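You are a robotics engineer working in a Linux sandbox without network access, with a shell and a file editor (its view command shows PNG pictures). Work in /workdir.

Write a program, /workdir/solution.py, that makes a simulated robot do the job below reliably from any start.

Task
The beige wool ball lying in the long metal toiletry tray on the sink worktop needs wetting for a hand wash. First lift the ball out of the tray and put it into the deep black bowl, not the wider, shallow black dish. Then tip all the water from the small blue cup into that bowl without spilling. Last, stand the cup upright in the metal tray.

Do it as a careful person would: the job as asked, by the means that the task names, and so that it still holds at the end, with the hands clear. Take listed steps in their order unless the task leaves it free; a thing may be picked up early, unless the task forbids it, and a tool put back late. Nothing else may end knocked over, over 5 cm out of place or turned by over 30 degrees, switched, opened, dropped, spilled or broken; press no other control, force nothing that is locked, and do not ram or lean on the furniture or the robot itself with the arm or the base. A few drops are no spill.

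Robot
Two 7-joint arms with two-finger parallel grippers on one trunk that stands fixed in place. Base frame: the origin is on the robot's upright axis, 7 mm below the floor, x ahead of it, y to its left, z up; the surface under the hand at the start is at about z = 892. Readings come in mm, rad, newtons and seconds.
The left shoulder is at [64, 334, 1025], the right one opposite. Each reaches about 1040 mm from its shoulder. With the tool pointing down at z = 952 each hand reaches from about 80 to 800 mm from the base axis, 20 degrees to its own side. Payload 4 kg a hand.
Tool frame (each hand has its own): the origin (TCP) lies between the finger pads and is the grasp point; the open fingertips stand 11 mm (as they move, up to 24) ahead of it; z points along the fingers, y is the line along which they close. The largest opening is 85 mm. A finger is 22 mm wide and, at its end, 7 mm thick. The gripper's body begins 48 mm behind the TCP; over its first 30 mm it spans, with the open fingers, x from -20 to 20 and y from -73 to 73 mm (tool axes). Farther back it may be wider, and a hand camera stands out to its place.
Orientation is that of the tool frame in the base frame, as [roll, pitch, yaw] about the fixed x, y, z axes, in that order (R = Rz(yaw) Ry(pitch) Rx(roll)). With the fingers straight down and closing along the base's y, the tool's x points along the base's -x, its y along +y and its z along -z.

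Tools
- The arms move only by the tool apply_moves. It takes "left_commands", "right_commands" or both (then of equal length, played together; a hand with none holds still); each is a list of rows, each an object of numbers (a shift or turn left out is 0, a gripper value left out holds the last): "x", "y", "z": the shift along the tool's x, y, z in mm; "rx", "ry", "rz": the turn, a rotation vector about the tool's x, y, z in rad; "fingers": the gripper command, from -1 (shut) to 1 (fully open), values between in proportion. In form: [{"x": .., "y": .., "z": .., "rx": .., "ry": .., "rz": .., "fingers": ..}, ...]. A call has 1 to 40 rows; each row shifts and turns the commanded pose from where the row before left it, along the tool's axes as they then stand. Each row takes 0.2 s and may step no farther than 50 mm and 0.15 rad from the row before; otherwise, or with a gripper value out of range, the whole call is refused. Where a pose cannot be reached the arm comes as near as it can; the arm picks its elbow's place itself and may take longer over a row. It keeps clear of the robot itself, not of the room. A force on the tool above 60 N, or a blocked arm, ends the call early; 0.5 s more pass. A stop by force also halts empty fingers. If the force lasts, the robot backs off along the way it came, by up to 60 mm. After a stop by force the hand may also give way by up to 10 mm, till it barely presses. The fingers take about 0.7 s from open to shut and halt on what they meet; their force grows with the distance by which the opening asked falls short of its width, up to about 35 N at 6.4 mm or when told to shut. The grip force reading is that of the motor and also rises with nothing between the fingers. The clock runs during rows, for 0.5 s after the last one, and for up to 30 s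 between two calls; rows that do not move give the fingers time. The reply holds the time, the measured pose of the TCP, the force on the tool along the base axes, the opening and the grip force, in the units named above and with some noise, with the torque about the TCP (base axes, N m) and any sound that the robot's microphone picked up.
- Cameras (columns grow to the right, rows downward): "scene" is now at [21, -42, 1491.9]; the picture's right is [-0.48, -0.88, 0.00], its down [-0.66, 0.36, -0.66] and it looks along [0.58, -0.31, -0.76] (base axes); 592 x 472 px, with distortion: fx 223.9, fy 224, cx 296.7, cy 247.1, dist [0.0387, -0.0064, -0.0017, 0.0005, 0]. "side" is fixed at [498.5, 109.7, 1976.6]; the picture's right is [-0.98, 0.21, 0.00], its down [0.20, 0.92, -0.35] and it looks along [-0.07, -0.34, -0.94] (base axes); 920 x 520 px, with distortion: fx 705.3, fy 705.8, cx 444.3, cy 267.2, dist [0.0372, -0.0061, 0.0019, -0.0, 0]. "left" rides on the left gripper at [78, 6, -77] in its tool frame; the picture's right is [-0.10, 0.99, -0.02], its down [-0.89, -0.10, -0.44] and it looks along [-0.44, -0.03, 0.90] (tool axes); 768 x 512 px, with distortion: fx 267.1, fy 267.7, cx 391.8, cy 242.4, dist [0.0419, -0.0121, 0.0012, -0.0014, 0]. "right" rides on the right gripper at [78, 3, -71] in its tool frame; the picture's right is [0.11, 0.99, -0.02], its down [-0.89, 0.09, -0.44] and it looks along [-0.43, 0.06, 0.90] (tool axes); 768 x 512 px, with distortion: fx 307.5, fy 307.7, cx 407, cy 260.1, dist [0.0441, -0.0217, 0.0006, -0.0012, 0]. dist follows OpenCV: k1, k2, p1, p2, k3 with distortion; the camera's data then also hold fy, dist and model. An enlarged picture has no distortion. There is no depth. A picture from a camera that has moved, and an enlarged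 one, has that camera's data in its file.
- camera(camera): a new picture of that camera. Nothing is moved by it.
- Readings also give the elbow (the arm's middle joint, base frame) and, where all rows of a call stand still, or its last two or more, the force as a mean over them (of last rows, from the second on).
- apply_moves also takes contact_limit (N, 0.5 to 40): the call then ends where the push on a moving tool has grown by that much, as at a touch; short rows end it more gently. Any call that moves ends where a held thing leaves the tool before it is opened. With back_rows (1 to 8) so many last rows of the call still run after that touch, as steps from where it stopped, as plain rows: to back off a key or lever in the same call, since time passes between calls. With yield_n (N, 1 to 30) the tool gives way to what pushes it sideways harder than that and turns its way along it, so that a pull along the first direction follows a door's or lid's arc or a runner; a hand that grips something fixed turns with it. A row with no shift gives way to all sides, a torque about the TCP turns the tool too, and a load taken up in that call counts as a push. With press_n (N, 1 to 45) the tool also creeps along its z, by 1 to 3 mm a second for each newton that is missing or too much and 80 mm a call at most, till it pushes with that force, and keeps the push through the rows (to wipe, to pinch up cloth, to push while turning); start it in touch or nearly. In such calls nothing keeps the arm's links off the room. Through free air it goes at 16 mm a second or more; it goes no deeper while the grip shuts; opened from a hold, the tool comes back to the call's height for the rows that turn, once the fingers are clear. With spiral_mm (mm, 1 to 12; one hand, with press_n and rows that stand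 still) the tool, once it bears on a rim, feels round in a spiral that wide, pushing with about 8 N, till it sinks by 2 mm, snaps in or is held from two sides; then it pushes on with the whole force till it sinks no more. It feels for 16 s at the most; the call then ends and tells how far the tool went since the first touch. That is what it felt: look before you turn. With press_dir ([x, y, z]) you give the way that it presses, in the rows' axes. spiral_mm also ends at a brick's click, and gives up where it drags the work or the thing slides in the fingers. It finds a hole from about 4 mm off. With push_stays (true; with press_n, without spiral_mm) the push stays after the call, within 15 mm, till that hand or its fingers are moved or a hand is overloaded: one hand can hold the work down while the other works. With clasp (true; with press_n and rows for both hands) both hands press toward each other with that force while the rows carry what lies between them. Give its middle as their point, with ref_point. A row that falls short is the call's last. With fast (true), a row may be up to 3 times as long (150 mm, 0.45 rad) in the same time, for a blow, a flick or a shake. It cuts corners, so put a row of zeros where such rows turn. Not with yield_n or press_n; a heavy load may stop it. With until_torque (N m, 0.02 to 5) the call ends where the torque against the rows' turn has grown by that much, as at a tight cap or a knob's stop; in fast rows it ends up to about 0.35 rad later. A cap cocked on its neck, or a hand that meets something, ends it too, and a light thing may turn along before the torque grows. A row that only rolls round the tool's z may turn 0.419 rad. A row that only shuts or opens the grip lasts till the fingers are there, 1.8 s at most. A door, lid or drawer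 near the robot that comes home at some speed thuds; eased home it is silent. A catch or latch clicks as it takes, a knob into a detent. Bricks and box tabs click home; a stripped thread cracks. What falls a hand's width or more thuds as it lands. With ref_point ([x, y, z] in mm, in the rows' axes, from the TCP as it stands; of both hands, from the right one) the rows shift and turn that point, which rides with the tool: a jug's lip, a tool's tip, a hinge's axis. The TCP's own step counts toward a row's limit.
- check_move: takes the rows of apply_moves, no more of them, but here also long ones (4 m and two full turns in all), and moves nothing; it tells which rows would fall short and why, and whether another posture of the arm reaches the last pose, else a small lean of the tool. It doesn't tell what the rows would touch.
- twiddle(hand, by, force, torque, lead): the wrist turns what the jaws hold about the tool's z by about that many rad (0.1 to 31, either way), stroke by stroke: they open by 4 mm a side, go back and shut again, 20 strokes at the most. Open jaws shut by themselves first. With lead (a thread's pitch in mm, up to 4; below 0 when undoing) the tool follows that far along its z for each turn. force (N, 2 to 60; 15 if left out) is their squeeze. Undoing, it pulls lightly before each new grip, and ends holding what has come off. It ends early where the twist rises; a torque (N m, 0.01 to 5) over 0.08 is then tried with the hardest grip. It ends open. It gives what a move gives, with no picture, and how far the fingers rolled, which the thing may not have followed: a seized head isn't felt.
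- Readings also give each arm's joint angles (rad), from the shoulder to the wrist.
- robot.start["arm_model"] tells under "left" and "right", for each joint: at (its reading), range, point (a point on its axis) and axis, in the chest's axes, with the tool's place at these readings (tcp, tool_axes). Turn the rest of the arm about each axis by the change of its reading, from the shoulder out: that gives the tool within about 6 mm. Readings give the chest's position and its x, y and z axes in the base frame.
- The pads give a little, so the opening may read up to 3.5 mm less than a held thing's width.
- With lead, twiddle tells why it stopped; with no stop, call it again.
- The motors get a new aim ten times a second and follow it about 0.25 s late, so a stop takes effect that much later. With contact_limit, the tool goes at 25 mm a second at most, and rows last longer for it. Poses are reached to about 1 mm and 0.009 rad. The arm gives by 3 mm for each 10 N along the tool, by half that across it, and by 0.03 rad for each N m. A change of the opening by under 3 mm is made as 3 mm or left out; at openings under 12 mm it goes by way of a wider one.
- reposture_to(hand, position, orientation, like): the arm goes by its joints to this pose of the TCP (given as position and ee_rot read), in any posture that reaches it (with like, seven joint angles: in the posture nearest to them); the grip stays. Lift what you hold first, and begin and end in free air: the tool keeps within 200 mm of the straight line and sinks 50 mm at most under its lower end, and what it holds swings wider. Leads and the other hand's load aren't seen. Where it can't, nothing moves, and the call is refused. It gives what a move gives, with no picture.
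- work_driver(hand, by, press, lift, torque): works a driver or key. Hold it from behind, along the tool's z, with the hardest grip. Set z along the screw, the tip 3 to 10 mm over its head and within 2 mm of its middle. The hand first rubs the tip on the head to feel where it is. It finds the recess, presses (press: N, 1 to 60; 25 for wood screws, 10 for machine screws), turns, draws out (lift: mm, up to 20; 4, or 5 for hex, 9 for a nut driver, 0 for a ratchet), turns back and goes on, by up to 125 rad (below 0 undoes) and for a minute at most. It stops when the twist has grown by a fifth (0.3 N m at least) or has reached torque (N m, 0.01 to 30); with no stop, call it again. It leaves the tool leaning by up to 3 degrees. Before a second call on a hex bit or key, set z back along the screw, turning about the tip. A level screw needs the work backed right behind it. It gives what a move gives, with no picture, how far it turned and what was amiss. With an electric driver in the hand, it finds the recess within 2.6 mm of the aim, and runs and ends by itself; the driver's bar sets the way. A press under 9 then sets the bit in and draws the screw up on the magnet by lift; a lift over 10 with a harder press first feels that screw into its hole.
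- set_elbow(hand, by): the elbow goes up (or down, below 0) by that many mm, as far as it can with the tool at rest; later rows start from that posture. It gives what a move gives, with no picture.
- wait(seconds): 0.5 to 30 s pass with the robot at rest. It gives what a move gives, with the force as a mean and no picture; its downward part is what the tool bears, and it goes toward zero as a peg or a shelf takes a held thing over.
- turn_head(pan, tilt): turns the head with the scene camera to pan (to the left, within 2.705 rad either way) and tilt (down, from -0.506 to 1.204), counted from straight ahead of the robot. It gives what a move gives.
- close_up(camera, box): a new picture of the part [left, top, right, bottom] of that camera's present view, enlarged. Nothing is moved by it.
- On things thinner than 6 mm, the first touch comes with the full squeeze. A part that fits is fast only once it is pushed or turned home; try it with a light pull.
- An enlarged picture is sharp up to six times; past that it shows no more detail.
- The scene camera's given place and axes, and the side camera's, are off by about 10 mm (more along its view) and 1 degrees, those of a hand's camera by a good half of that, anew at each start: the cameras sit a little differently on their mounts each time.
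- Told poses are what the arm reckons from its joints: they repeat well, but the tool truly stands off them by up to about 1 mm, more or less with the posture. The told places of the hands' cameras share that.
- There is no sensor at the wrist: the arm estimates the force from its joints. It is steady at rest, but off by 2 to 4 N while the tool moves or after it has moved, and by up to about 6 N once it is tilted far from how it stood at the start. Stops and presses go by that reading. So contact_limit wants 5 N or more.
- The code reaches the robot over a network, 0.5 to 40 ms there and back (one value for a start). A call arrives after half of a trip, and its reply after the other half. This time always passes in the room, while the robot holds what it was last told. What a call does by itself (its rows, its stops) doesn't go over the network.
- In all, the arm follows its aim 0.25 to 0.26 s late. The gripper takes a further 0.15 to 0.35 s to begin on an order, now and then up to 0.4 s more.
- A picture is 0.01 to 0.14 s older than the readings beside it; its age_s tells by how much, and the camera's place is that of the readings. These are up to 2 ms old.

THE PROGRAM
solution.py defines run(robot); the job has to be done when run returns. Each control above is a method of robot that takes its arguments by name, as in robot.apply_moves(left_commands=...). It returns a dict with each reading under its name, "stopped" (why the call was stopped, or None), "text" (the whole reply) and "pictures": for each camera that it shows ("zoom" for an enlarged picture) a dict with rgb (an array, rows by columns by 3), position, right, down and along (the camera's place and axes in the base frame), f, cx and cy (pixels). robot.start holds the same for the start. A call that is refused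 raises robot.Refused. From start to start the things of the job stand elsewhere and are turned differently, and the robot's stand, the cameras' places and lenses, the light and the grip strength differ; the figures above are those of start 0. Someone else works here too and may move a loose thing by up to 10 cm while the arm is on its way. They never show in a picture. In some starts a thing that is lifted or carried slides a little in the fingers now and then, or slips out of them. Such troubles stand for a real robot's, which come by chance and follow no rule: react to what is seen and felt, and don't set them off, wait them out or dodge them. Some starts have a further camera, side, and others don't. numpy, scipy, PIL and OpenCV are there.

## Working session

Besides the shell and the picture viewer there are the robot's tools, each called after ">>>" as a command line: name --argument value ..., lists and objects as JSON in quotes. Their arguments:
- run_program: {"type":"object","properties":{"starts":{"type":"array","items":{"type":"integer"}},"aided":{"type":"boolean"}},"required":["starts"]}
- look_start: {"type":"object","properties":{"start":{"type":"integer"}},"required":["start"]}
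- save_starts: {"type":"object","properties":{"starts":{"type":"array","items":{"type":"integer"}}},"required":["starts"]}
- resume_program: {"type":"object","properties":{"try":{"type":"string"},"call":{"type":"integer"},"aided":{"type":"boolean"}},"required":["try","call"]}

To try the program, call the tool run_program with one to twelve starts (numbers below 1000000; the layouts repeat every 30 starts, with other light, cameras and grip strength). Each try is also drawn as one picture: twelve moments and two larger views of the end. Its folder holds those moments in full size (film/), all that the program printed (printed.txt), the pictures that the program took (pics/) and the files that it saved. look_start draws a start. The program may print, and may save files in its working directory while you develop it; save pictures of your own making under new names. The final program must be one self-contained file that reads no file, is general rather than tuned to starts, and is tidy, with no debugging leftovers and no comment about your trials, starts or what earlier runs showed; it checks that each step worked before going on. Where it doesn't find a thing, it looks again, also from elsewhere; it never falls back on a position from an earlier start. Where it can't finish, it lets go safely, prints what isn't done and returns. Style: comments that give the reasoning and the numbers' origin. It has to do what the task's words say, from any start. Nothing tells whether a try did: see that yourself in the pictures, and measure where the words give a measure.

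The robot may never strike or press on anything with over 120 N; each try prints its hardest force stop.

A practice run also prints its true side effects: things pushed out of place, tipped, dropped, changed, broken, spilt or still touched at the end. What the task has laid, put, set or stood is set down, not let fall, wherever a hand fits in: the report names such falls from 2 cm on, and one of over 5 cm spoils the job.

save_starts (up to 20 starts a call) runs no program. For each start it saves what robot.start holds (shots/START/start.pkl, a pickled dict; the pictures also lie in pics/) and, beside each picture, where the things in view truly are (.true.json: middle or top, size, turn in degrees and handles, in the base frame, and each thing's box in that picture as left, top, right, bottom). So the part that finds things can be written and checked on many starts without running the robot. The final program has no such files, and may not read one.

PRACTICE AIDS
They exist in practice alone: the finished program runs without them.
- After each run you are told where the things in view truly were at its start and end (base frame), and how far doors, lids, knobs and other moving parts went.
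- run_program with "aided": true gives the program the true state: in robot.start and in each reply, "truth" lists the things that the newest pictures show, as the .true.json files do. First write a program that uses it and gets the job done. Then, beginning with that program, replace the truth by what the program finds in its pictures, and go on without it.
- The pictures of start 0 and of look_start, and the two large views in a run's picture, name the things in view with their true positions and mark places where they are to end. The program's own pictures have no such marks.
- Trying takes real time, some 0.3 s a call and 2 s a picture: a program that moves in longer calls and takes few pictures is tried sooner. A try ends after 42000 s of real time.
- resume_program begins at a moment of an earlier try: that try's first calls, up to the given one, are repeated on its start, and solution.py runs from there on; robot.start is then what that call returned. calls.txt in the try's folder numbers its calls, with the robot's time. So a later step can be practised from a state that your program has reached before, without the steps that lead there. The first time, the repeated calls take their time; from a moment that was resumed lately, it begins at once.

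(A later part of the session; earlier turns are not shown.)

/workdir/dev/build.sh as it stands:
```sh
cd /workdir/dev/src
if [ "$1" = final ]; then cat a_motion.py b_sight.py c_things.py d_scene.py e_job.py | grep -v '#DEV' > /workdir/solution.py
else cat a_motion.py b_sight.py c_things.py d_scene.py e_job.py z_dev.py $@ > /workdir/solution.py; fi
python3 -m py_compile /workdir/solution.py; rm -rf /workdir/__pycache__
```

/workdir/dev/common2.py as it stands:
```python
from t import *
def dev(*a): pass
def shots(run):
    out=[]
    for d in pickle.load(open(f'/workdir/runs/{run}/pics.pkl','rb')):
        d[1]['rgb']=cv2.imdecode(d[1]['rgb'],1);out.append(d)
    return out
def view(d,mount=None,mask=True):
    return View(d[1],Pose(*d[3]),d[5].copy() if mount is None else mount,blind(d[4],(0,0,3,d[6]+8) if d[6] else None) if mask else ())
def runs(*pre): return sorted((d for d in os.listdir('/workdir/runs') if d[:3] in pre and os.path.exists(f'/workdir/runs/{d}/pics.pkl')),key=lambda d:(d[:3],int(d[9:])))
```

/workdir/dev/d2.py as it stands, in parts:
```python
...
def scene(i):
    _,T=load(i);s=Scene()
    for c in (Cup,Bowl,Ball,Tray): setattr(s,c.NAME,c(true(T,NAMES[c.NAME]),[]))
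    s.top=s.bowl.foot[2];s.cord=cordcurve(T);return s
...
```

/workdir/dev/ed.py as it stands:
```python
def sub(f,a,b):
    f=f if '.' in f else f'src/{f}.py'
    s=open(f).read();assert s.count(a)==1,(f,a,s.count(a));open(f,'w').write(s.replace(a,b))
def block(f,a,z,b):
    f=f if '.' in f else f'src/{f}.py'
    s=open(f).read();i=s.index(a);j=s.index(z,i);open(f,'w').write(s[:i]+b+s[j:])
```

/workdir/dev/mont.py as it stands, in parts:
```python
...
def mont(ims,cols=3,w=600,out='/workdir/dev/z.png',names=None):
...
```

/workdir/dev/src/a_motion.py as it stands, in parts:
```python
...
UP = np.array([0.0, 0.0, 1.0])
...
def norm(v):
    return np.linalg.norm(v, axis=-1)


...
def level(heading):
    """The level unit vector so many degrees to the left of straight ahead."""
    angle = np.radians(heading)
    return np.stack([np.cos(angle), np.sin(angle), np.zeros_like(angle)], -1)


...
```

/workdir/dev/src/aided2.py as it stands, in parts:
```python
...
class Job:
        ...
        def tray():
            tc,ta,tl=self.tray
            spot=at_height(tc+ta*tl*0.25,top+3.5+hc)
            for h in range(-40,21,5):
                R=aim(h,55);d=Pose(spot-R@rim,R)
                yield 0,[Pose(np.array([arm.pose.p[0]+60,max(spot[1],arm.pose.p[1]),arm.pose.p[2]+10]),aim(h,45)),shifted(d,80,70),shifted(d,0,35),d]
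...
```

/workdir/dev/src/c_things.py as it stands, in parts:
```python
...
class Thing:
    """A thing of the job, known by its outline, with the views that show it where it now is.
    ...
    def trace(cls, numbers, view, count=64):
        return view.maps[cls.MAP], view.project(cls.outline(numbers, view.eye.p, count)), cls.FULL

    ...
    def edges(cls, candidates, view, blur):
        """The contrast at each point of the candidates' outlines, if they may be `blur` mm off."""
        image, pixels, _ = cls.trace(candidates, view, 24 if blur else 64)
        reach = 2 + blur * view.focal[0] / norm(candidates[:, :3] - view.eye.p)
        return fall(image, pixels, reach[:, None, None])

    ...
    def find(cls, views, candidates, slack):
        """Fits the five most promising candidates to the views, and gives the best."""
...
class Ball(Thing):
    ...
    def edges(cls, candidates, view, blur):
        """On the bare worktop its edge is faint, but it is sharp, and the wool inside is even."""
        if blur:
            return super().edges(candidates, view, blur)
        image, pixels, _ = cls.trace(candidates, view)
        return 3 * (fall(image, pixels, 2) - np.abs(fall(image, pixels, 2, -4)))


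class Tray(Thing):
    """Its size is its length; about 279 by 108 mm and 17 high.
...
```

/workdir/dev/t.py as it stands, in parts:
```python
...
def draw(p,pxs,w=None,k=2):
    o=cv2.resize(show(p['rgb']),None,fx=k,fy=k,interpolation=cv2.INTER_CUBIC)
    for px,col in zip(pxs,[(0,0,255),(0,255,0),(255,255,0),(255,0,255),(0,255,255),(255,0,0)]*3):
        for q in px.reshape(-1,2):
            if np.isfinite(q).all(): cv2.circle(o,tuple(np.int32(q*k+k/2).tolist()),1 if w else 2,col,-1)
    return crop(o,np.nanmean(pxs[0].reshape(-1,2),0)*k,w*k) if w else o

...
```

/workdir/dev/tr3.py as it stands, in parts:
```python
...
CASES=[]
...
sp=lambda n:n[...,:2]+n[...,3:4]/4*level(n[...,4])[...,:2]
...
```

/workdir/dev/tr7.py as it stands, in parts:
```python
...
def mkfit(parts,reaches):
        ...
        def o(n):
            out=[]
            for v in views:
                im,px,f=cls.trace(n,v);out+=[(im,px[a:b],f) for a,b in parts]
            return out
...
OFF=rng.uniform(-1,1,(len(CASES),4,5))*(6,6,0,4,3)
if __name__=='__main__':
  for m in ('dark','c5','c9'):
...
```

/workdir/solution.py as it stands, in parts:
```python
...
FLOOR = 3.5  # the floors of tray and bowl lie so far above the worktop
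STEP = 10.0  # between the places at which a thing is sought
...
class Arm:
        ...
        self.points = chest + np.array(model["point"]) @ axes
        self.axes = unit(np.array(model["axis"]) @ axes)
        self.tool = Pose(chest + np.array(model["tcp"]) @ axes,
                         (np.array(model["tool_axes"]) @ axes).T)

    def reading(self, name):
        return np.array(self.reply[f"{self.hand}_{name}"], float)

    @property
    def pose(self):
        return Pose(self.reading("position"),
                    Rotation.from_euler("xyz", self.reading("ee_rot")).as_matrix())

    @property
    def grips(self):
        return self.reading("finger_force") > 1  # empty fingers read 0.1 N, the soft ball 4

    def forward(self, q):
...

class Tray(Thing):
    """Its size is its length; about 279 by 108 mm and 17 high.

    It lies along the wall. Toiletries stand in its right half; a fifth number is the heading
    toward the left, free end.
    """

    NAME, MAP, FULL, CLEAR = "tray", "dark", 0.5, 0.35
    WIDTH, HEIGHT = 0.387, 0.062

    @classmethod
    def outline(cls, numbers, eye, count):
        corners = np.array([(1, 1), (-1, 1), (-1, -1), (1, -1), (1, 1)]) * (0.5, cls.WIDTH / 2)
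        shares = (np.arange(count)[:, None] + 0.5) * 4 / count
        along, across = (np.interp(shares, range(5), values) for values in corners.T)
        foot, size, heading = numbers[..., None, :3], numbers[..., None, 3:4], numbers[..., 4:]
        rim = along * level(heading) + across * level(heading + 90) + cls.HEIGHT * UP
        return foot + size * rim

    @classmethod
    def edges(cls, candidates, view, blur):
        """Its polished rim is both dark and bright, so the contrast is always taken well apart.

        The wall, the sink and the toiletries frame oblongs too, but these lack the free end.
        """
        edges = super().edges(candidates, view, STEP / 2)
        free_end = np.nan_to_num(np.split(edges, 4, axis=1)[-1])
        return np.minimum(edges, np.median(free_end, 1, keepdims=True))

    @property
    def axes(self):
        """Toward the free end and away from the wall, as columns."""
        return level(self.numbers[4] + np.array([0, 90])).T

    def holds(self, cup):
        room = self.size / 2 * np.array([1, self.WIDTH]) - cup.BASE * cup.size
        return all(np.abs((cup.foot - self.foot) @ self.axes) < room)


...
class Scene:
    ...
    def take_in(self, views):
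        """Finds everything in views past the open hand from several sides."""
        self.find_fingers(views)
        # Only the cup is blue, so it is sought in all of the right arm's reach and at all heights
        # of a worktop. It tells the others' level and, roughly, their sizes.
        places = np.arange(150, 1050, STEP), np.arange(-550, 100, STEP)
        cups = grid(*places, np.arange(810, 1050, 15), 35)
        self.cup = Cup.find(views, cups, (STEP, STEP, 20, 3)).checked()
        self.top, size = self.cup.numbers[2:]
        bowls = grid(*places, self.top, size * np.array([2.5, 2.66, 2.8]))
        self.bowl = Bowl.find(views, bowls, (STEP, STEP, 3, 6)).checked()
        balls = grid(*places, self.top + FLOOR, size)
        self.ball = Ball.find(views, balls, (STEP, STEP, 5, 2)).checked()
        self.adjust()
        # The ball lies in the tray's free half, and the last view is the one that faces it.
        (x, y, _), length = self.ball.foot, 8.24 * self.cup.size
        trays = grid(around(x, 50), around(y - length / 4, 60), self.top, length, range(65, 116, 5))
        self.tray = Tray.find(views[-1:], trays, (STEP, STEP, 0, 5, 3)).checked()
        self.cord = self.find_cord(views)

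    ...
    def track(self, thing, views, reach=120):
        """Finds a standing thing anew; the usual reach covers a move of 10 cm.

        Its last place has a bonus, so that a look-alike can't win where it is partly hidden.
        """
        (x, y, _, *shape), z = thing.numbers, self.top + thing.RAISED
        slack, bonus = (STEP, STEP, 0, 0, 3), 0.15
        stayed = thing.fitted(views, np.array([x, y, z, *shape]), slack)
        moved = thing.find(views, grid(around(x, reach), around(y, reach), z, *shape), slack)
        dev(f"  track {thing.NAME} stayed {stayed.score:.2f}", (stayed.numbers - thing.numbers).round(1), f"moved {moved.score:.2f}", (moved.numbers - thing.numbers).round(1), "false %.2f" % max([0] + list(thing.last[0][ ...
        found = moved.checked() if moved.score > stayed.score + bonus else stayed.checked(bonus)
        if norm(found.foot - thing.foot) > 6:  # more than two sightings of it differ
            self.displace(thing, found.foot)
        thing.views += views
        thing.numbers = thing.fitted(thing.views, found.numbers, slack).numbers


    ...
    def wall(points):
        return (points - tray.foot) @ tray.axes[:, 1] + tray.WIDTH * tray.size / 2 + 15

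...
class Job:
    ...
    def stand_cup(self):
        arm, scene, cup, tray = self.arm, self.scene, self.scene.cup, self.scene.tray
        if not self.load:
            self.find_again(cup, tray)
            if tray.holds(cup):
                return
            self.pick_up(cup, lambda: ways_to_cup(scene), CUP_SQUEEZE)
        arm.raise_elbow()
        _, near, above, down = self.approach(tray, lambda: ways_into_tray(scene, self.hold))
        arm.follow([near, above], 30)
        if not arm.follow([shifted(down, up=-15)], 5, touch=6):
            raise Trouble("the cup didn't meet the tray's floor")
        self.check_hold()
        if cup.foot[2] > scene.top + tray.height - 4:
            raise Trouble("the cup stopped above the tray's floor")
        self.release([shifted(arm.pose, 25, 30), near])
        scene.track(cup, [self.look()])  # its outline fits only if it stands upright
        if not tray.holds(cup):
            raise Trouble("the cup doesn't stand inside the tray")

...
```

```bash
cd /workdir/dev && cat > tr9.py <<'E'
from tr7 import *
Tray.HEIGHT=.075
def mk(kind,b):
    def e(cls,c,view,blur):
        e=Thing.edges.__func__(cls,c,view,b)
        fe=np.nan_to_num(e[:,-6:])
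        if kind=='cap': return np.minimum(e,np.median(fe,1,keepdims=True))
        if kind=='cap2': return np.minimum(e,2*np.median(fe,1,keepdims=True))
        if kind=='none': return e
        if kind=='3': return np.minimum(e,2*np.median(fe,1,keepdims=True))[:,6:]
        if kind=='half': return np.minimum(e,2*np.median(fe,1,keepdims=True))[:,np.r_[0:3,14:24]]
        if kind=='w': return np.minimum(e,2*np.median(fe,1,keepdims=True))[:,np.r_[0:24,14:24]]
    return classmethod(e)
def test(c,o,hs):
    run,sv,d,v,t,G,sl=c
    G=G+(np.r_[o[:2]*.8,0,o[3],o[4]*.8] if sv else np.r_[o[:2]*.8,0,0,0]);G[:,3]-=2
    if not sv: G[:,4]=t[4]+o[4]*.7
    sl=sl[:4]+(hs,)
    b=Tray.find([v],G,sl);s,f=Tray.last
    Tray.find([v],G[norm(sp(G)-sp(t))>30],sl);s2,f2=Tray.last
    far=norm(sp(f)-sp(t))>12;S=np.r_[s,s2];F=np.r_[f,f2];FAR=norm(sp(F)-sp(t))>12
    return max(s*~far),max(S*FAR),norm(sp(b.numbers)-sp(t)),abs(b.numbers-t)[4]
def ev(m,parts,reaches,hs,kind,b,full,n=2):
    Tray.MAP=m;Tray.fitted=mkfit(parts,reaches);Tray.edges=mk(kind,b);Tray.FULL=full
    r=np.array([[test(c,o,hs) for o in O[:n]] for c,O,k in zip(CASES,OFF,sv|new) if k]);s=sv[sv|new]
    print(m,parts,reaches,hs,kind,b,full,*['true %.2f false %.2f gap %.2f err %.0f/%.1f ang %.1f/%.1f |'%(q[:,0].min(),q[:,1].max(),(q[:,0]-q[:,1]).min(),q[:,2].max(),q[:,2].mean(),q[:,3].max(),q[:,3].mean()) for q in (r[s].reshape(-1,4),r[~s].reshape(-1,4))],flush=True)
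    return r
if __name__=='__main__':
  for m in ('dark','c9'):
    for parts,reaches,hs in (([(0,64)],(8,5,3,2),3),([(16,64)],(8,5,3,2),3),([(16,64)],(12,8,5,3),5)):
      for kind in ('cap','cap2','3','half'):
        ev(m,parts,reaches,hs,kind,5,.5)
E
time python3 tr9.py 2>&1 | grep -v Warn
```

```text
dark [(0, 64)] (8, 5, 3, 2) 3 cap 5 0.5 true 0.49 false 0.65 gap -0.04 err 20/3.7 ang 9.2/1.3 | true 0.29 false 0.42 gap 0.01 err 5/3.0 ang 1.5/0.6 |
dark [(0, 64)] (8, 5, 3, 2) 3 cap2 5 0.5 true 0.51 false 0.65 gap -0.01 err 8/3.2 ang 9.3/1.4 | true 0.43 false 0.48 gap 0.04 err 5/2.9 ang 1.5/0.6 |
dark [(0, 64)] (8, 5, 3, 2) 3 3 5 0.5 true 0.55 false 0.73 gap -0.05 err 9/3.3 ang 10.0/1.8 | true 0.46 false 0.49 gap 0.07 err 6/3.0 ang 1.5/0.6 |
dark [(0, 64)] (8, 5, 3, 2) 3 half 5 0.5 true 0.74 false 0.65 gap 0.17 err 5/2.5 ang 10.5/1.5 | true 0.47 false 0.52 gap 0.07 err 5/3.0 ang 1.5/0.5 |
dark [(16, 64)] (8, 5, 3, 2) 3 cap 5 0.5 true 0.52 false 0.61 gap 0.02 err 10/2.9 ang 5.2/1.3 | true 0.33 false 0.42 gap 0.02 err 5/2.7 ang 1.7/0.6 |
dark [(16, 64)] (8, 5, 3, 2) 3 cap2 5 0.5 true 0.49 false 0.65 gap -0.04 err 12/3.2 ang 8.3/1.7 | true 0.50 false 0.49 gap 0.03 err 5/2.8 ang 1.7/0.6 |
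dark [(16, 64)] (8, 5, 3, 2) 3 3 5 0.5 true 0.58 false 0.78 gap -0.06 err 15/3.6 ang 6.9/1.9 | true 0.48 false 0.53 gap 0.03 err 5/2.8 ang 1.7/0.6 |
dark [(16, 64)] (8, 5, 3, 2) 3 half 5 0.5 true 0.74 false 0.73 gap 0.08 err 6/2.4 ang 6.6/1.4 | true 0.57 false 0.49 gap 0.11 err 5/2.8 ang 1.7/0.5 |
dark [(16, 64)] (12, 8, 5, 3) 5 cap 5 0.5 true 0.52 false 0.64 gap -0.03 err 17/2.8 ang 9.1/1.4 | true 0.35 false 0.43 gap 0.00 err 5/2.7 ang 1.1/0.5 |
dark [(16, 64)] (12, 8, 5, 3) 5 cap2 5 0.5 true 0.57 false 0.64 gap -0.00 err 8/2.6 ang 3.8/1.4 | true 0.52 false 0.54 gap 0.00 err 5/2.7 ang 1.2/0.5 |
dark [(16, 64)] (12, 8, 5, 3) 5 3 5 0.5 true 0.56 false 0.72 gap -0.08 err 21/3.2 ang 15.0/1.7 | true 0.53 false 0.61 gap -0.03 err 5/2.7 ang 1.3/0.5 |
dark [(16, 64)] (12, 8, 5, 3) 5 half 5 0.5 true 0.75 false 0.73 gap 0.11 err 8/2.6 ang 3.2/1.3 | true 0.55 false 0.55 gap 0.13 err 5/2.6 ang 1.1/0.5 |
c9 [(0, 64)] (8, 5, 3, 2) 3 cap 5 0.5 true 0.51 false 0.62 gap -0.03 err 13/3.2 ang 7.1/1.4 | true 0.33 false 0.50 gap -0.02 err 18/4.3 ang 3.6/1.0 |
c9 [(0, 64)] (8, 5, 3, 2) 3 cap2 5 0.5 true 0.55 false 0.64 gap -0.02 err 16/3.5 ang 7.1/1.5 | true 0.50 false 0.50 gap 0.11 err 4/2.5 ang 1.5/0.6 |
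c9 [(0, 64)] (8, 5, 3, 2) 3 3 5 0.5 true 0.56 false 0.74 gap -0.10 err 19/4.1 ang 10.5/1.7 | true 0.50 false 0.57 gap 0.06 err 4/2.5 ang 1.3/0.7 |
c9 [(0, 64)] (8, 5, 3, 2) 3 half 5 0.5 true 0.73 false 0.71 gap 0.14 err 9/2.6 ang 6.2/1.1 | true 0.60 false 0.61 gap 0.16 err 4/2.5 ang 2.1/0.6 |
c9 [(16, 64)] (8, 5, 3, 2) 3 cap 5 0.5 true 0.50 false 0.63 gap -0.03 err 12/3.3 ang 5.9/1.5 | true 0.32 false 0.50 gap 0.02 err 11/3.0 ang 5.0/0.7 |
c9 [(16, 64)] (8, 5, 3, 2) 3 cap2 5 0.5 true 0.55 false 0.70 gap -0.03 err 13/3.5 ang 6.8/1.8 | true 0.50 false 0.52 gap 0.10 err 4/2.6 ang 0.9/0.5 |
c9 [(16, 64)] (8, 5, 3, 2) 3 3 5 0.5 true 0.57 false 0.75 gap -0.09 err 24/4.9 ang 9.3/2.4 | true 0.55 false 0.58 gap 0.03 err 4/2.6 ang 0.9/0.4 |
c9 [(16, 64)] (8, 5, 3, 2) 3 half 5 0.5 true 0.72 false 0.78 gap 0.03 err 6/2.6 ang 3.6/1.1 | true 0.61 false 0.62 gap 0.16 err 4/2.6 ang 0.9/0.4 |
c9 [(16, 64)] (12, 8, 5, 3) 5 cap 5 0.5 true 0.51 false 0.59 gap 0.02 err 7/2.7 ang 3.9/1.4 | true 0.35 false 0.42 gap 0.05 err 4/2.6 ang 1.5/0.6 |
c9 [(16, 64)] (12, 8, 5, 3) 5 cap2 5 0.5 true 0.56 false 0.61 gap 0.00 err 7/2.7 ang 4.1/1.5 | true 0.52 false 0.46 gap 0.10 err 4/2.6 ang 1.5/0.6 |
c9 [(16, 64)] (12, 8, 5, 3) 5 3 5 0.5 true 0.56 false 0.69 gap -0.08 err 16/3.4 ang 7.4/1.9 | true 0.56 false 0.47 gap 0.09 err 4/2.6 ang 1.1/0.5 |
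c9 [(16, 64)] (12, 8, 5, 3) 5 half 5 0.5 true 0.74 false 0.64 gap 0.13 err 7/2.6 ang 3.6/1.3 | true 0.62 false 0.52 gap 0.15 err 4/2.5 ang 1.5/0.6 |
real	1m53.503s
user	1m53.298s
sys	0m0.372s
```

```bash
cd /workdir/dev && cat > tr10.py <<'E'
from tr9 import *
def mko(a,b):
    def outline(cls, numbers, eye, count):
        corners = np.array([(a, -1), (1, -1), (1, 1), (b, 1)]) * (0.5, cls.WIDTH / 2)
        shares = (np.arange(count)[:, None] + 0.5) * 3 / count
        along, across = (np.interp(shares, range(4), values) for values in corners.T)
        foot, size, heading = numbers[..., None, :3], numbers[..., None, 3:4], numbers[..., 4:]
        rim = along * level(heading) + across * level(heading + 90) + cls.HEIGHT * UP
        return foot + size * rim
    return classmethod(outline)
def mk(kind,b):
    def e(cls,c,view,blur):
        e=Thing.edges.__func__(cls,c,view,b)
        s=np.nan_to_num(e).reshape(-1,3,8)
        if kind=='none': return e
        if kind=='cap2': return np.minimum(e,2*np.median(s[:,1],1,keepdims=True))
        if kind=='min2': return np.minimum(e,2*s.clip(0).mean(2).min(1,keepdims=True))
        if kind=='min3': return np.minimum(e,3*s.clip(0).mean(2).min(1,keepdims=True))
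    return classmethod(e)
def ev(m,ab,reaches,hs,kind,b,full,n=2):
    Tray.MAP=m;Tray.fitted=mkfit([(0,64)],reaches);Tray.edges=mk(kind,b);Tray.FULL=full;Tray.outline=mko(*ab)
    r=np.array([[test(c[:6]+((10,10,0,0,3),),o,hs) for o in O[:n]] for c,O,k in zip(CASES,OFF,sv|new) if k]);s=sv[sv|new]
    print(m,ab,reaches,hs,kind,b,full,*['true %.2f false %.2f gap %.2f err %.0f/%.1f ang %.1f/%.1f |'%(q[:,0].min(),q[:,1].max(),(q[:,0]-q[:,1]).min(),q[:,2].max(),q[:,2].mean(),q[:,3].max(),q[:,3].mean()) for q in (r[s].reshape(-1,4),r[~s].reshape(-1,4))],flush=True)
    return r
if __name__=='__main__':
  for m in ('dark','c9'):
    for ab in ((0,0),(-.2,.2),(-.2,.4),(-.4,0)):
      for kind in ('none','cap2','min2'):
        ev(m,ab,(8,5,3,2),5,kind,5,.5)
E
time python3 tr10.py 2>&1 | grep -v Warn
```

```text
dark (0, 0) (8, 5, 3, 2) 5 none 5 0.5 true 0.67 false 0.76 gap 0.05 err 6/2.5 ang 7.5/1.5 | true 0.58 false 0.67 gap 0.03 err 3/2.0 ang 3.1/1.7 |
dark (0, 0) (8, 5, 3, 2) 5 cap2 5 0.5 true 0.67 false 0.67 gap 0.08 err 6/2.4 ang 7.5/1.5 | true 0.58 false 0.57 gap 0.12 err 3/1.9 ang 3.1/1.7 |
dark (0, 0) (8, 5, 3, 2) 5 min2 5 0.5 true 0.65 false 0.76 gap 0.07 err 5/2.4 ang 7.5/1.6 | true 0.58 false 0.67 gap -0.01 err 27/5.7 ang 3.1/1.8 |
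dark (-0.2, 0.2) (8, 5, 3, 2) 5 none 5 0.5 true 0.69 false 0.74 gap 0.11 err 5/2.3 ang 3.7/1.3 | true 0.60 false 0.69 gap -0.03 err 21/4.3 ang 3.4/1.2 |
dark (-0.2, 0.2) (8, 5, 3, 2) 5 cap2 5 0.5 true 0.69 false 0.68 gap 0.15 err 5/2.3 ang 3.8/1.3 | true 0.58 false 0.55 gap 0.08 err 4/2.2 ang 2.7/1.1 |
dark (-0.2, 0.2) (8, 5, 3, 2) 5 min2 5 0.5 true 0.71 false 0.74 gap 0.12 err 5/2.3 ang 4.1/1.5 | true 0.59 false 0.69 gap -0.08 err 26/6.6 ang 3.4/1.4 |
dark (-0.2, 0.4) (8, 5, 3, 2) 5 none 5 0.5 true 0.72 false 0.75 gap 0.12 err 5/2.4 ang 5.6/1.4 | true 0.61 false 0.67 gap 0.02 err 3/2.3 ang 3.4/1.2 |
dark (-0.2, 0.4) (8, 5, 3, 2) 5 cap2 5 0.5 true 0.72 false 0.66 gap 0.15 err 5/2.3 ang 5.6/1.4 | true 0.60 false 0.56 gap 0.06 err 4/2.3 ang 3.4/1.2 |
dark (-0.2, 0.4) (8, 5, 3, 2) 5 min2 5 0.5 true 0.72 false 0.74 gap 0.15 err 5/2.3 ang 5.6/1.5 | true 0.61 false 0.67 gap -0.01 err 26/5.7 ang 3.4/1.4 |
dark (-0.4, 0) (8, 5, 3, 2) 5 none 5 0.5 true 0.71 false 0.76 gap 0.09 err 5/2.3 ang 2.9/1.1 | true 0.64 false 0.68 gap 0.03 err 4/2.4 ang 1.5/0.9 |
dark (-0.4, 0) (8, 5, 3, 2) 5 cap2 5 0.5 true 0.71 false 0.67 gap 0.09 err 5/2.3 ang 2.9/1.2 | true 0.61 false 0.57 gap 0.12 err 3/2.4 ang 2.0/0.9 |
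dark (-0.4, 0) (8, 5, 3, 2) 5 min2 5 0.5 true 0.63 false 0.75 gap 0.10 err 5/2.3 ang 3.9/1.2 | true 0.62 false 0.68 gap -0.01 err 25/4.8 ang 3.4/1.0 |
c9 (0, 0) (8, 5, 3, 2) 5 none 5 0.5 true 0.69 false 0.77 gap 0.06 err 6/2.5 ang 3.2/1.3 | true 0.67 false 0.67 gap 0.00 err 4/2.4 ang 2.2/1.5 |
c9 (0, 0) (8, 5, 3, 2) 5 cap2 5 0.5 true 0.69 false 0.63 gap 0.10 err 6/2.4 ang 5.2/1.4 | true 0.52 false 0.55 gap 0.02 err 4/2.4 ang 2.2/1.5 |
c9 (0, 0) (8, 5, 3, 2) 5 min2 5 0.5 true 0.69 false 0.76 gap 0.06 err 6/2.5 ang 6.8/1.4 | true 0.59 false 0.67 gap -0.08 err 19/4.4 ang 2.1/1.4 |
c9 (-0.2, 0.2) (8, 5, 3, 2) 5 none 5 0.5 true 0.72 false 0.77 gap 0.10 err 5/2.3 ang 3.7/1.3 | true 0.67 false 0.71 gap -0.03 err 36/7.7 ang 3.0/1.2 |
c9 (-0.2, 0.2) (8, 5, 3, 2) 5 cap2 5 0.5 true 0.72 false 0.70 gap 0.08 err 5/2.3 ang 3.7/1.3 | true 0.59 false 0.56 gap 0.08 err 11/2.8 ang 2.2/1.0 |
c9 (-0.2, 0.2) (8, 5, 3, 2) 5 min2 5 0.5 true 0.72 false 0.77 gap 0.11 err 5/2.3 ang 3.3/1.3 | true 0.61 false 0.71 gap -0.10 err 30/7.3 ang 2.9/1.2 |
c9 (-0.2, 0.4) (8, 5, 3, 2) 5 none 5 0.5 true 0.76 false 0.77 gap 0.11 err 5/2.3 ang 4.6/1.4 | true 0.69 false 0.70 gap -0.00 err 22/4.4 ang 2.5/1.1 |
c9 (-0.2, 0.4) (8, 5, 3, 2) 5 cap2 5 0.5 true 0.76 false 0.65 gap 0.19 err 5/2.3 ang 5.7/1.4 | true 0.62 false 0.55 gap 0.13 err 11/2.9 ang 2.3/1.1 |
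c9 (-0.2, 0.4) (8, 5, 3, 2) 5 min2 5 0.5 true 0.76 false 0.77 gap 0.12 err 5/2.3 ang 5.7/1.5 | true 0.63 false 0.70 gap -0.07 err 22/4.4 ang 2.5/1.1 |
c9 (-0.4, 0) (8, 5, 3, 2) 5 none 5 0.5 true 0.72 false 0.76 gap 0.07 err 5/2.4 ang 2.5/1.0 | true 0.68 false 0.70 gap -0.02 err 26/4.9 ang 3.0/1.0 |
c9 (-0.4, 0) (8, 5, 3, 2) 5 cap2 5 0.5 true 0.72 false 0.68 gap 0.11 err 5/2.4 ang 2.5/0.9 | true 0.62 false 0.56 gap 0.12 err 11/3.4 ang 2.2/0.9 |
c9 (-0.4, 0) (8, 5, 3, 2) 5 min2 5 0.5 true 0.72 false 0.76 gap 0.09 err 5/2.4 ang 2.8/1.0 | true 0.63 false 0.70 gap -0.07 err 26/4.9 ang 3.0/1.0 |
real	2m9.794s
user	2m9.534s
sys	0m0.412s
```

```bash
cd /workdir/dev && cat > tr11.py <<'E'
from tr10 import *
import tr3
Tray.fitted=mkfit([(0,64)],(8,5,3,2));Tray.edges=mk('cap2',5);Tray.outline=mko(-.4,.2)
ims=[];R=[]
for c,k in zip(CASES,sv|new):
    if not k: continue
    r=tr3.test(c[:6]+((10,10,0,0,5),));R.append((r[0]-r[1],c,r))
R.sort(key=lambda q:q[0])
for g,c,r in R[:6]:
    print(c[0],c[1],np.round(r[:3],2),(r[4]-c[4]).round())
    print(Thing.edges.__func__(Tray,np.array(r[3:]),c[3],5).round(1))
    ims.append(draw(c[2][1],[Tray.trace(q,c[3])[1] for q in (r[4],r[3])],w=200,k=3))
print([round(q[0],2) for q in R])
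mont(ims,3,600)
E
python3 tr11.py 2>&1 | grep -v Warn
```

```text
026_start36 False [0.66 0.56 1.77] [-27.  -3.  -0.  -3.  -5.]
[[ 0.6  0.4  0.3  0.3  0.2  0.1  0.4  0.4  0.1  0.6  0.7  0.4  0.4  0.3  0.3  0.5  0.3  0.3  0.4  0.3  0.3  0.3  0.3  0.2]
 [ 0.2 -0.5 -0.4 -0.3 -0.1  0.   0.   0.   0.4  0.4  0.4  0.4  0.4  0.5  0.6  0.4  0.4  0.4  0.4  0.3  0.4  0.4  0.4  0.4]]
026_start36 True [0.75 0.63 1.41] [-20.  -2.   0.  -3.  -2.]
[[-0.3  0.5  0.4  0.4 -0.7 -0.1 -0.   0.4  0.5  1.6  1.3  0.8  0.6  0.6  0.7  0.8  0.5  0.6  1.   0.8  0.6  0.4  0.2  0.2]
 [ 0.2 -0.3 -0.1 -0.1 -0.8 -0.  -0.   0.5  0.9  1.1  0.7  0.6  0.7  0.8  0.6  0.3  0.5  0.3  0.3  0.4  0.4  0.4  0.4  0.4]]
026_start13 False [0.63 0.49 3.05] [-0. 21. -2. -4.  3.]
[[ 0.6  0.6  0.5  0.5  0.5  0.4  0.6  0.5  0.2  0.1  0.3  0.3  0.2  0.2  0.3  0.   0.2  0.4  0.4  0.4  0.3  0.3  0.3  0.3]
 [ 0.6  0.5  0.5  0.5  0.4  0.6  0.6  0.5  0.2  0.2  0.1  0.1  0.1 -0.4  0.9  1.2  0.2  0.3  0.6  0.5  0.4  0.4  0.3  0.3]]
026_start36 False [0.66 0.52 1.64] [-12.  -3.   0.  -3.   3.]
[[ 0.5  0.4  0.4  0.3  0.2  0.1  0.3  0.5  0.2  0.5  0.6  0.4  0.3  0.3  0.3  0.5  0.4  0.3  0.4  0.3  0.3  0.3  0.3  0.2]
 [ 0.4  0.2 -0.5 -0.2 -0.2 -0.1 -0.1 -0.1  0.8  0.6  0.4  0.3  0.2  0.3  0.2  0.4  nan  0.3  0.4  0.4  0.4  0.4  0.3  0.3]]
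026_start15 False [0.75 0.57 2.98] [ 2. 25. -3.  1.  1.]
[[ 0.5  0.8  0.6  0.6  0.5  0.6  0.7  0.7  0.3  0.5  0.5  0.3  0.3  0.2  0.3  0.2  0.3  0.3  0.3  0.3  0.3  0.3  0.3  0.3]
 [ 0.5  0.7  0.6  0.5  0.6  0.8  0.5  0.4  0.3  0.2  0.2  0.1  0.1 -0.5  0.8  1.   0.   0.4  0.1  0.3  0.4  0.3  0.3  0.3]]
024_start93 True [0.78 0.57 1.93] [  5. -34.   0.  -3.   0.]
[[ 0.7  0.7  0.8 -0.5 -0.2 -0.5  0.8  0.8  0.5  0.6  0.5  0.3  0.4  0.3  0.4  0.4  0.5  0.5  0.7  1.   0.9  0.6  0.4  0.2]
 [-0.7  0.2  0.6  0.8  0.6 -0.3 -0.2  0.7  0.4  0.2 -0.7 -0.7 -0.4  0.3  0.3  0.3  0.8  1.   0.8  0.5  0.3  0.2  0.2  0.3]]
[np.float64(0.1), np.float64(0.11), np.float64(0.14), np.float64(0.15), np.float64(0.18), np.float64(0.21), np.float64(0.21), np.float64(0.24), np.float64(0.25), np.float64(0.26), np.float64(0.26), np.float64(0.26), np.float64(0.27), np.float64(0.27), np.float64(0.28), np.float64(0.29), np.float64(0.29), np.float64(0.31), np.float64(0.34), np.float64(0.38), np.float64(0.38), np.float64(0.39), np.float64(0.4), np.float64(0.41), np.float64(0.41), np.float64(0.41), np.float64(0.42), np.float64(0.42), np.float64(0.44), np.float64(0.45), np.float64(0.48), np.float64(0.49), np.float64(0.56), np.float64(0.57), np.float64(0.61), np.float64(0.61), np.float64(0.63)]
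```

View /workdir/dev/z.png

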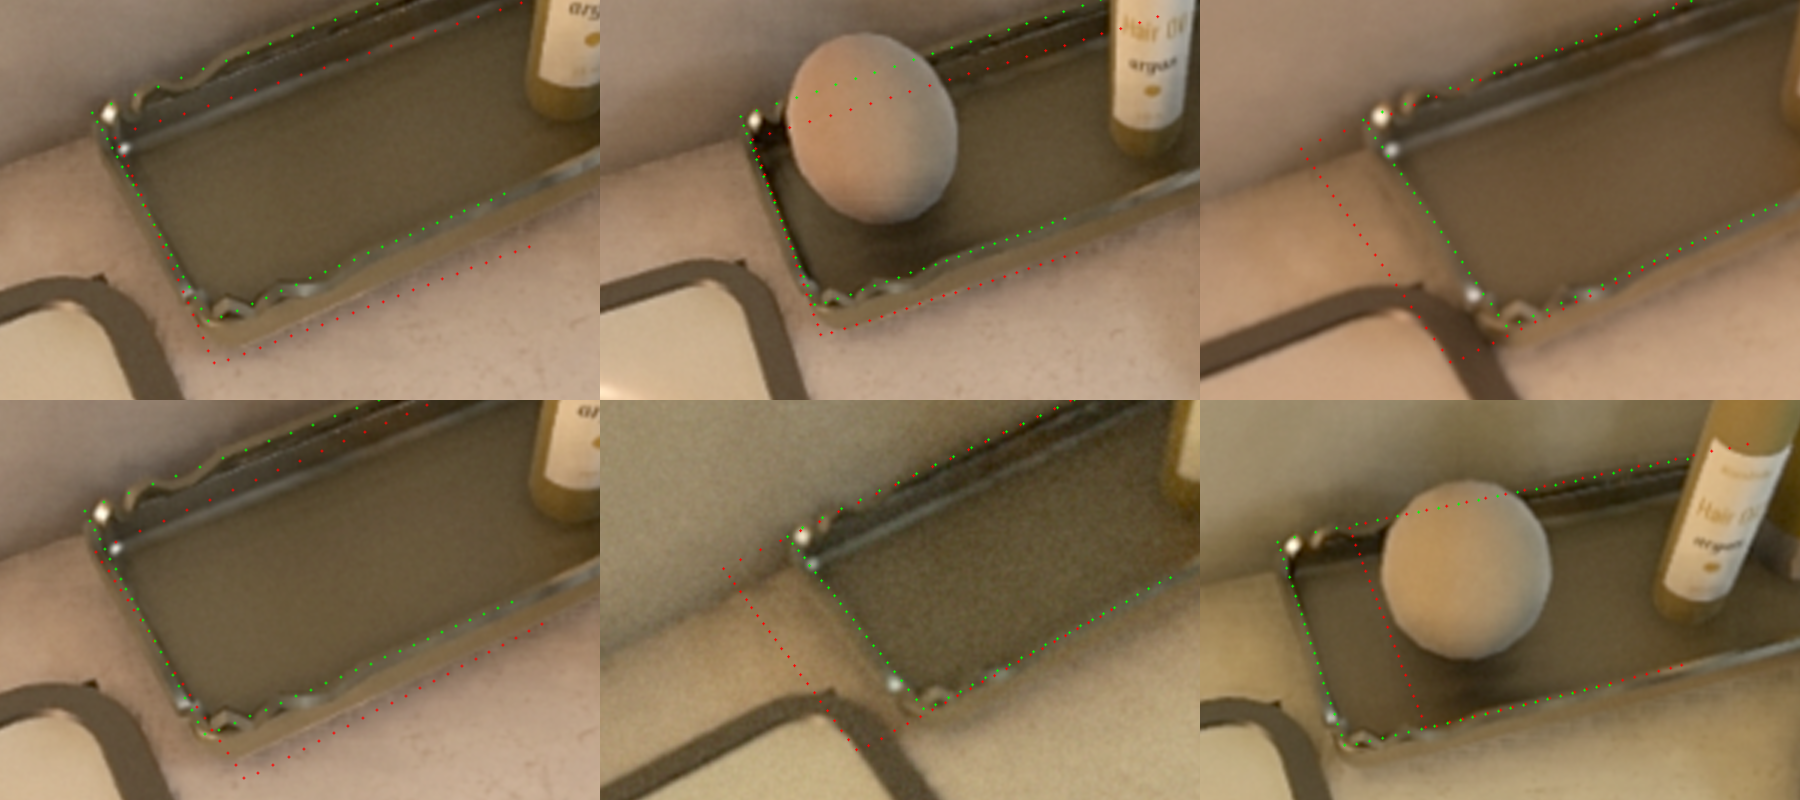

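```bash
cd /workdir/dev && cat > tr12.py <<'E'
from tr10 import *
for ab in ((-.4,.2),(-.3,.1)):
  for b in (3.5,5,7):
    for full in (.3,.4,.5):
        ev('dark',ab,(8,5,3,2),5,'cap2',b,full)
E
time python3 tr12.py 2>&1 | grep -v Warn
```

```text
dark (-0.4, 0.2) (8, 5, 3, 2) 5 cap2 3.5 0.3 true 0.75 false 0.74 gap 0.09 err 5/2.3 ang 2.9/1.1 | true 0.79 false 0.74 gap 0.14 err 4/2.4 ang 2.0/0.8 |
dark (-0.4, 0.2) (8, 5, 3, 2) 5 cap2 3.5 0.4 true 0.70 false 0.68 gap 0.08 err 5/2.3 ang 2.8/1.1 | true 0.66 false 0.60 gap 0.10 err 4/2.3 ang 1.5/0.8 |
dark (-0.4, 0.2) (8, 5, 3, 2) 5 cap2 3.5 0.5 true 0.64 false 0.67 gap 0.11 err 5/2.3 ang 2.8/1.1 | true 0.54 false 0.48 gap 0.05 err 4/2.3 ang 1.5/0.7 |
dark (-0.4, 0.2) (8, 5, 3, 2) 5 cap2 5 0.3 true 0.81 false 0.78 gap 0.05 err 5/2.2 ang 3.7/1.1 | true 0.86 false 0.79 gap 0.12 err 4/2.4 ang 2.0/0.8 |
dark (-0.4, 0.2) (8, 5, 3, 2) 5 cap2 5 0.4 true 0.77 false 0.74 gap 0.06 err 5/2.3 ang 4.9/1.1 | true 0.76 false 0.70 gap 0.12 err 4/2.5 ang 1.5/0.8 |
dark (-0.4, 0.2) (8, 5, 3, 2) 5 cap2 5 0.5 true 0.72 false 0.70 gap 0.09 err 5/2.3 ang 3.6/1.0 | true 0.62 false 0.57 gap 0.11 err 4/2.4 ang 1.5/0.7 |
dark (-0.4, 0.2) (8, 5, 3, 2) 5 cap2 7 0.3 true 0.80 false 0.82 gap 0.01 err 5/2.2 ang 2.9/1.2 | true 0.86 false 0.86 gap 0.07 err 4/2.4 ang 2.0/0.7 |
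dark (-0.4, 0.2) (8, 5, 3, 2) 5 cap2 7 0.4 true 0.79 false 0.79 gap 0.01 err 5/2.2 ang 3.9/1.3 | true 0.77 false 0.78 gap 0.06 err 4/2.4 ang 1.5/0.7 |
dark (-0.4, 0.2) (8, 5, 3, 2) 5 cap2 7 0.5 true 0.75 false 0.78 gap 0.00 err 5/2.2 ang 4.6/1.3 | true 0.67 false 0.63 gap 0.11 err 4/2.3 ang 1.5/0.7 |
dark (-0.3, 0.1) (8, 5, 3, 2) 5 cap2 3.5 0.3 true 0.77 false 0.75 gap 0.07 err 5/2.3 ang 3.2/1.3 | true 0.76 false 0.75 gap 0.11 err 4/2.4 ang 2.9/0.9 |
dark (-0.3, 0.1) (8, 5, 3, 2) 5 cap2 3.5 0.4 true 0.73 false 0.67 gap 0.13 err 5/2.4 ang 3.4/1.3 | true 0.58 false 0.62 gap 0.02 err 3/2.5 ang 3.2/0.9 |
dark (-0.3, 0.1) (8, 5, 3, 2) 5 cap2 3.5 0.5 true 0.67 false 0.65 gap 0.14 err 5/2.3 ang 3.5/1.1 | true 0.49 false 0.49 gap 0.04 err 4/2.4 ang 3.0/1.0 |
dark (-0.3, 0.1) (8, 5, 3, 2) 5 cap2 5 0.3 true 0.79 false 0.83 gap 0.02 err 5/2.3 ang 3.5/1.4 | true 0.84 false 0.82 gap 0.09 err 4/2.3 ang 2.9/0.7 |
dark (-0.3, 0.1) (8, 5, 3, 2) 5 cap2 5 0.4 true 0.76 false 0.74 gap 0.11 err 5/2.4 ang 3.6/1.2 | true 0.73 false 0.73 gap 0.06 err 3/2.4 ang 3.2/1.0 |
dark (-0.3, 0.1) (8, 5, 3, 2) 5 cap2 5 0.5 true 0.69 false 0.68 gap 0.13 err 5/2.3 ang 3.7/1.2 | true 0.57 false 0.58 gap 0.09 err 4/2.3 ang 3.0/1.0 |
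dark (-0.3, 0.1) (8, 5, 3, 2) 5 cap2 7 0.3 true 0.83 false 0.90 gap -0.03 err 5/2.4 ang 3.3/1.3 | true 0.87 false 0.85 gap 0.08 err 4/2.4 ang 2.9/0.8 |
dark (-0.3, 0.1) (8, 5, 3, 2) 5 cap2 7 0.4 true 0.79 false 0.79 gap 0.06 err 5/2.3 ang 5.2/1.4 | true 0.78 false 0.78 gap 0.05 err 3/2.4 ang 3.2/0.9 |
dark (-0.3, 0.1) (8, 5, 3, 2) 5 cap2 7 0.5 true 0.73 false 0.72 gap 0.10 err 5/2.3 ang 4.1/1.4 | true 0.69 false 0.63 gap 0.08 err 3/2.3 ang 3.0/1.0 |
real	1m28.820s
user	1m28.544s
sys	0m0.460s
```

```bash
cd /workdir/dev && cat > e1.py <<'E'
from ed import *
block('c_things','class Tray(Thing):','    @property\n    def axes','''class Tray(Thing):
    """Its size is its length; about 275 by 106 mm, with the rim's edge 20 above the worktop.

    It lies along the wall. Toiletries stand in its right half; a fifth number is the heading
    toward the left, free end.
    """

    NAME, MAP, FULL, CLEAR = "tray", "dark", 0.5, 0.5
    WIDTH, HEIGHT = 0.387, 0.075

    @classmethod
    def outline(cls, numbers, eye, count):
        """The rim round the free part, with less of the front, which mirrors the worktop."""
        corners = np.array([(-0.4, -1), (1, -1), (1, 1), (0.2, 1)]) * (0.5, cls.WIDTH / 2)
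        shares = (np.arange(count)[:, None] + 0.5) * 3 / count
        along, across = (np.interp(shares, range(4), values) for values in corners.T)
        foot, size, heading = numbers[..., None, :3], numbers[..., None, 3:4], numbers[..., 4:]
        rim = along * level(heading) + across * level(heading + 90) + cls.HEIGHT * UP
        return foot + size * rim

    @classmethod
    def edges(cls, candidates, view, blur):
        """Its polished rim is both dark and bright, so the contrast is always taken well apart.

        The long sides alone would fit anywhere along it, so they count only with the free end.
        """
        edges = super().edges(candidates, view, STEP / 2)
        free_end = np.nan_to_num(np.split(edges, 3, axis=1)[1])
        return np.minimum(edges, 2 * np.median(free_end, 1, keepdims=True))

''')
sub('d_scene','8.24 * self.cup.size','8.17 * self.cup.size')
sub('d_scene','(STEP, STEP, 0, 5, 3)','(STEP, STEP, 0, 0, 5)')
sub('d_scene','(STEP, STEP, 0, 0, 3)','(STEP, STEP, 0, 0, 5)')
sub('e_job','''        if cup.foot[2] > scene.top + tray.height - 4:
''','''        if cup.foot[2] > scene.top + FLOOR + 10:  # on the rim it would be 14 mm above the floor
''')
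E
python3 e1.py; bash build.sh final; awk 'length>100{print FILENAME": "FNR": "length}' ../solution.py; bash build.sh
```

```text
../solution.py: 636: 103
../solution.py: 764: 101
```

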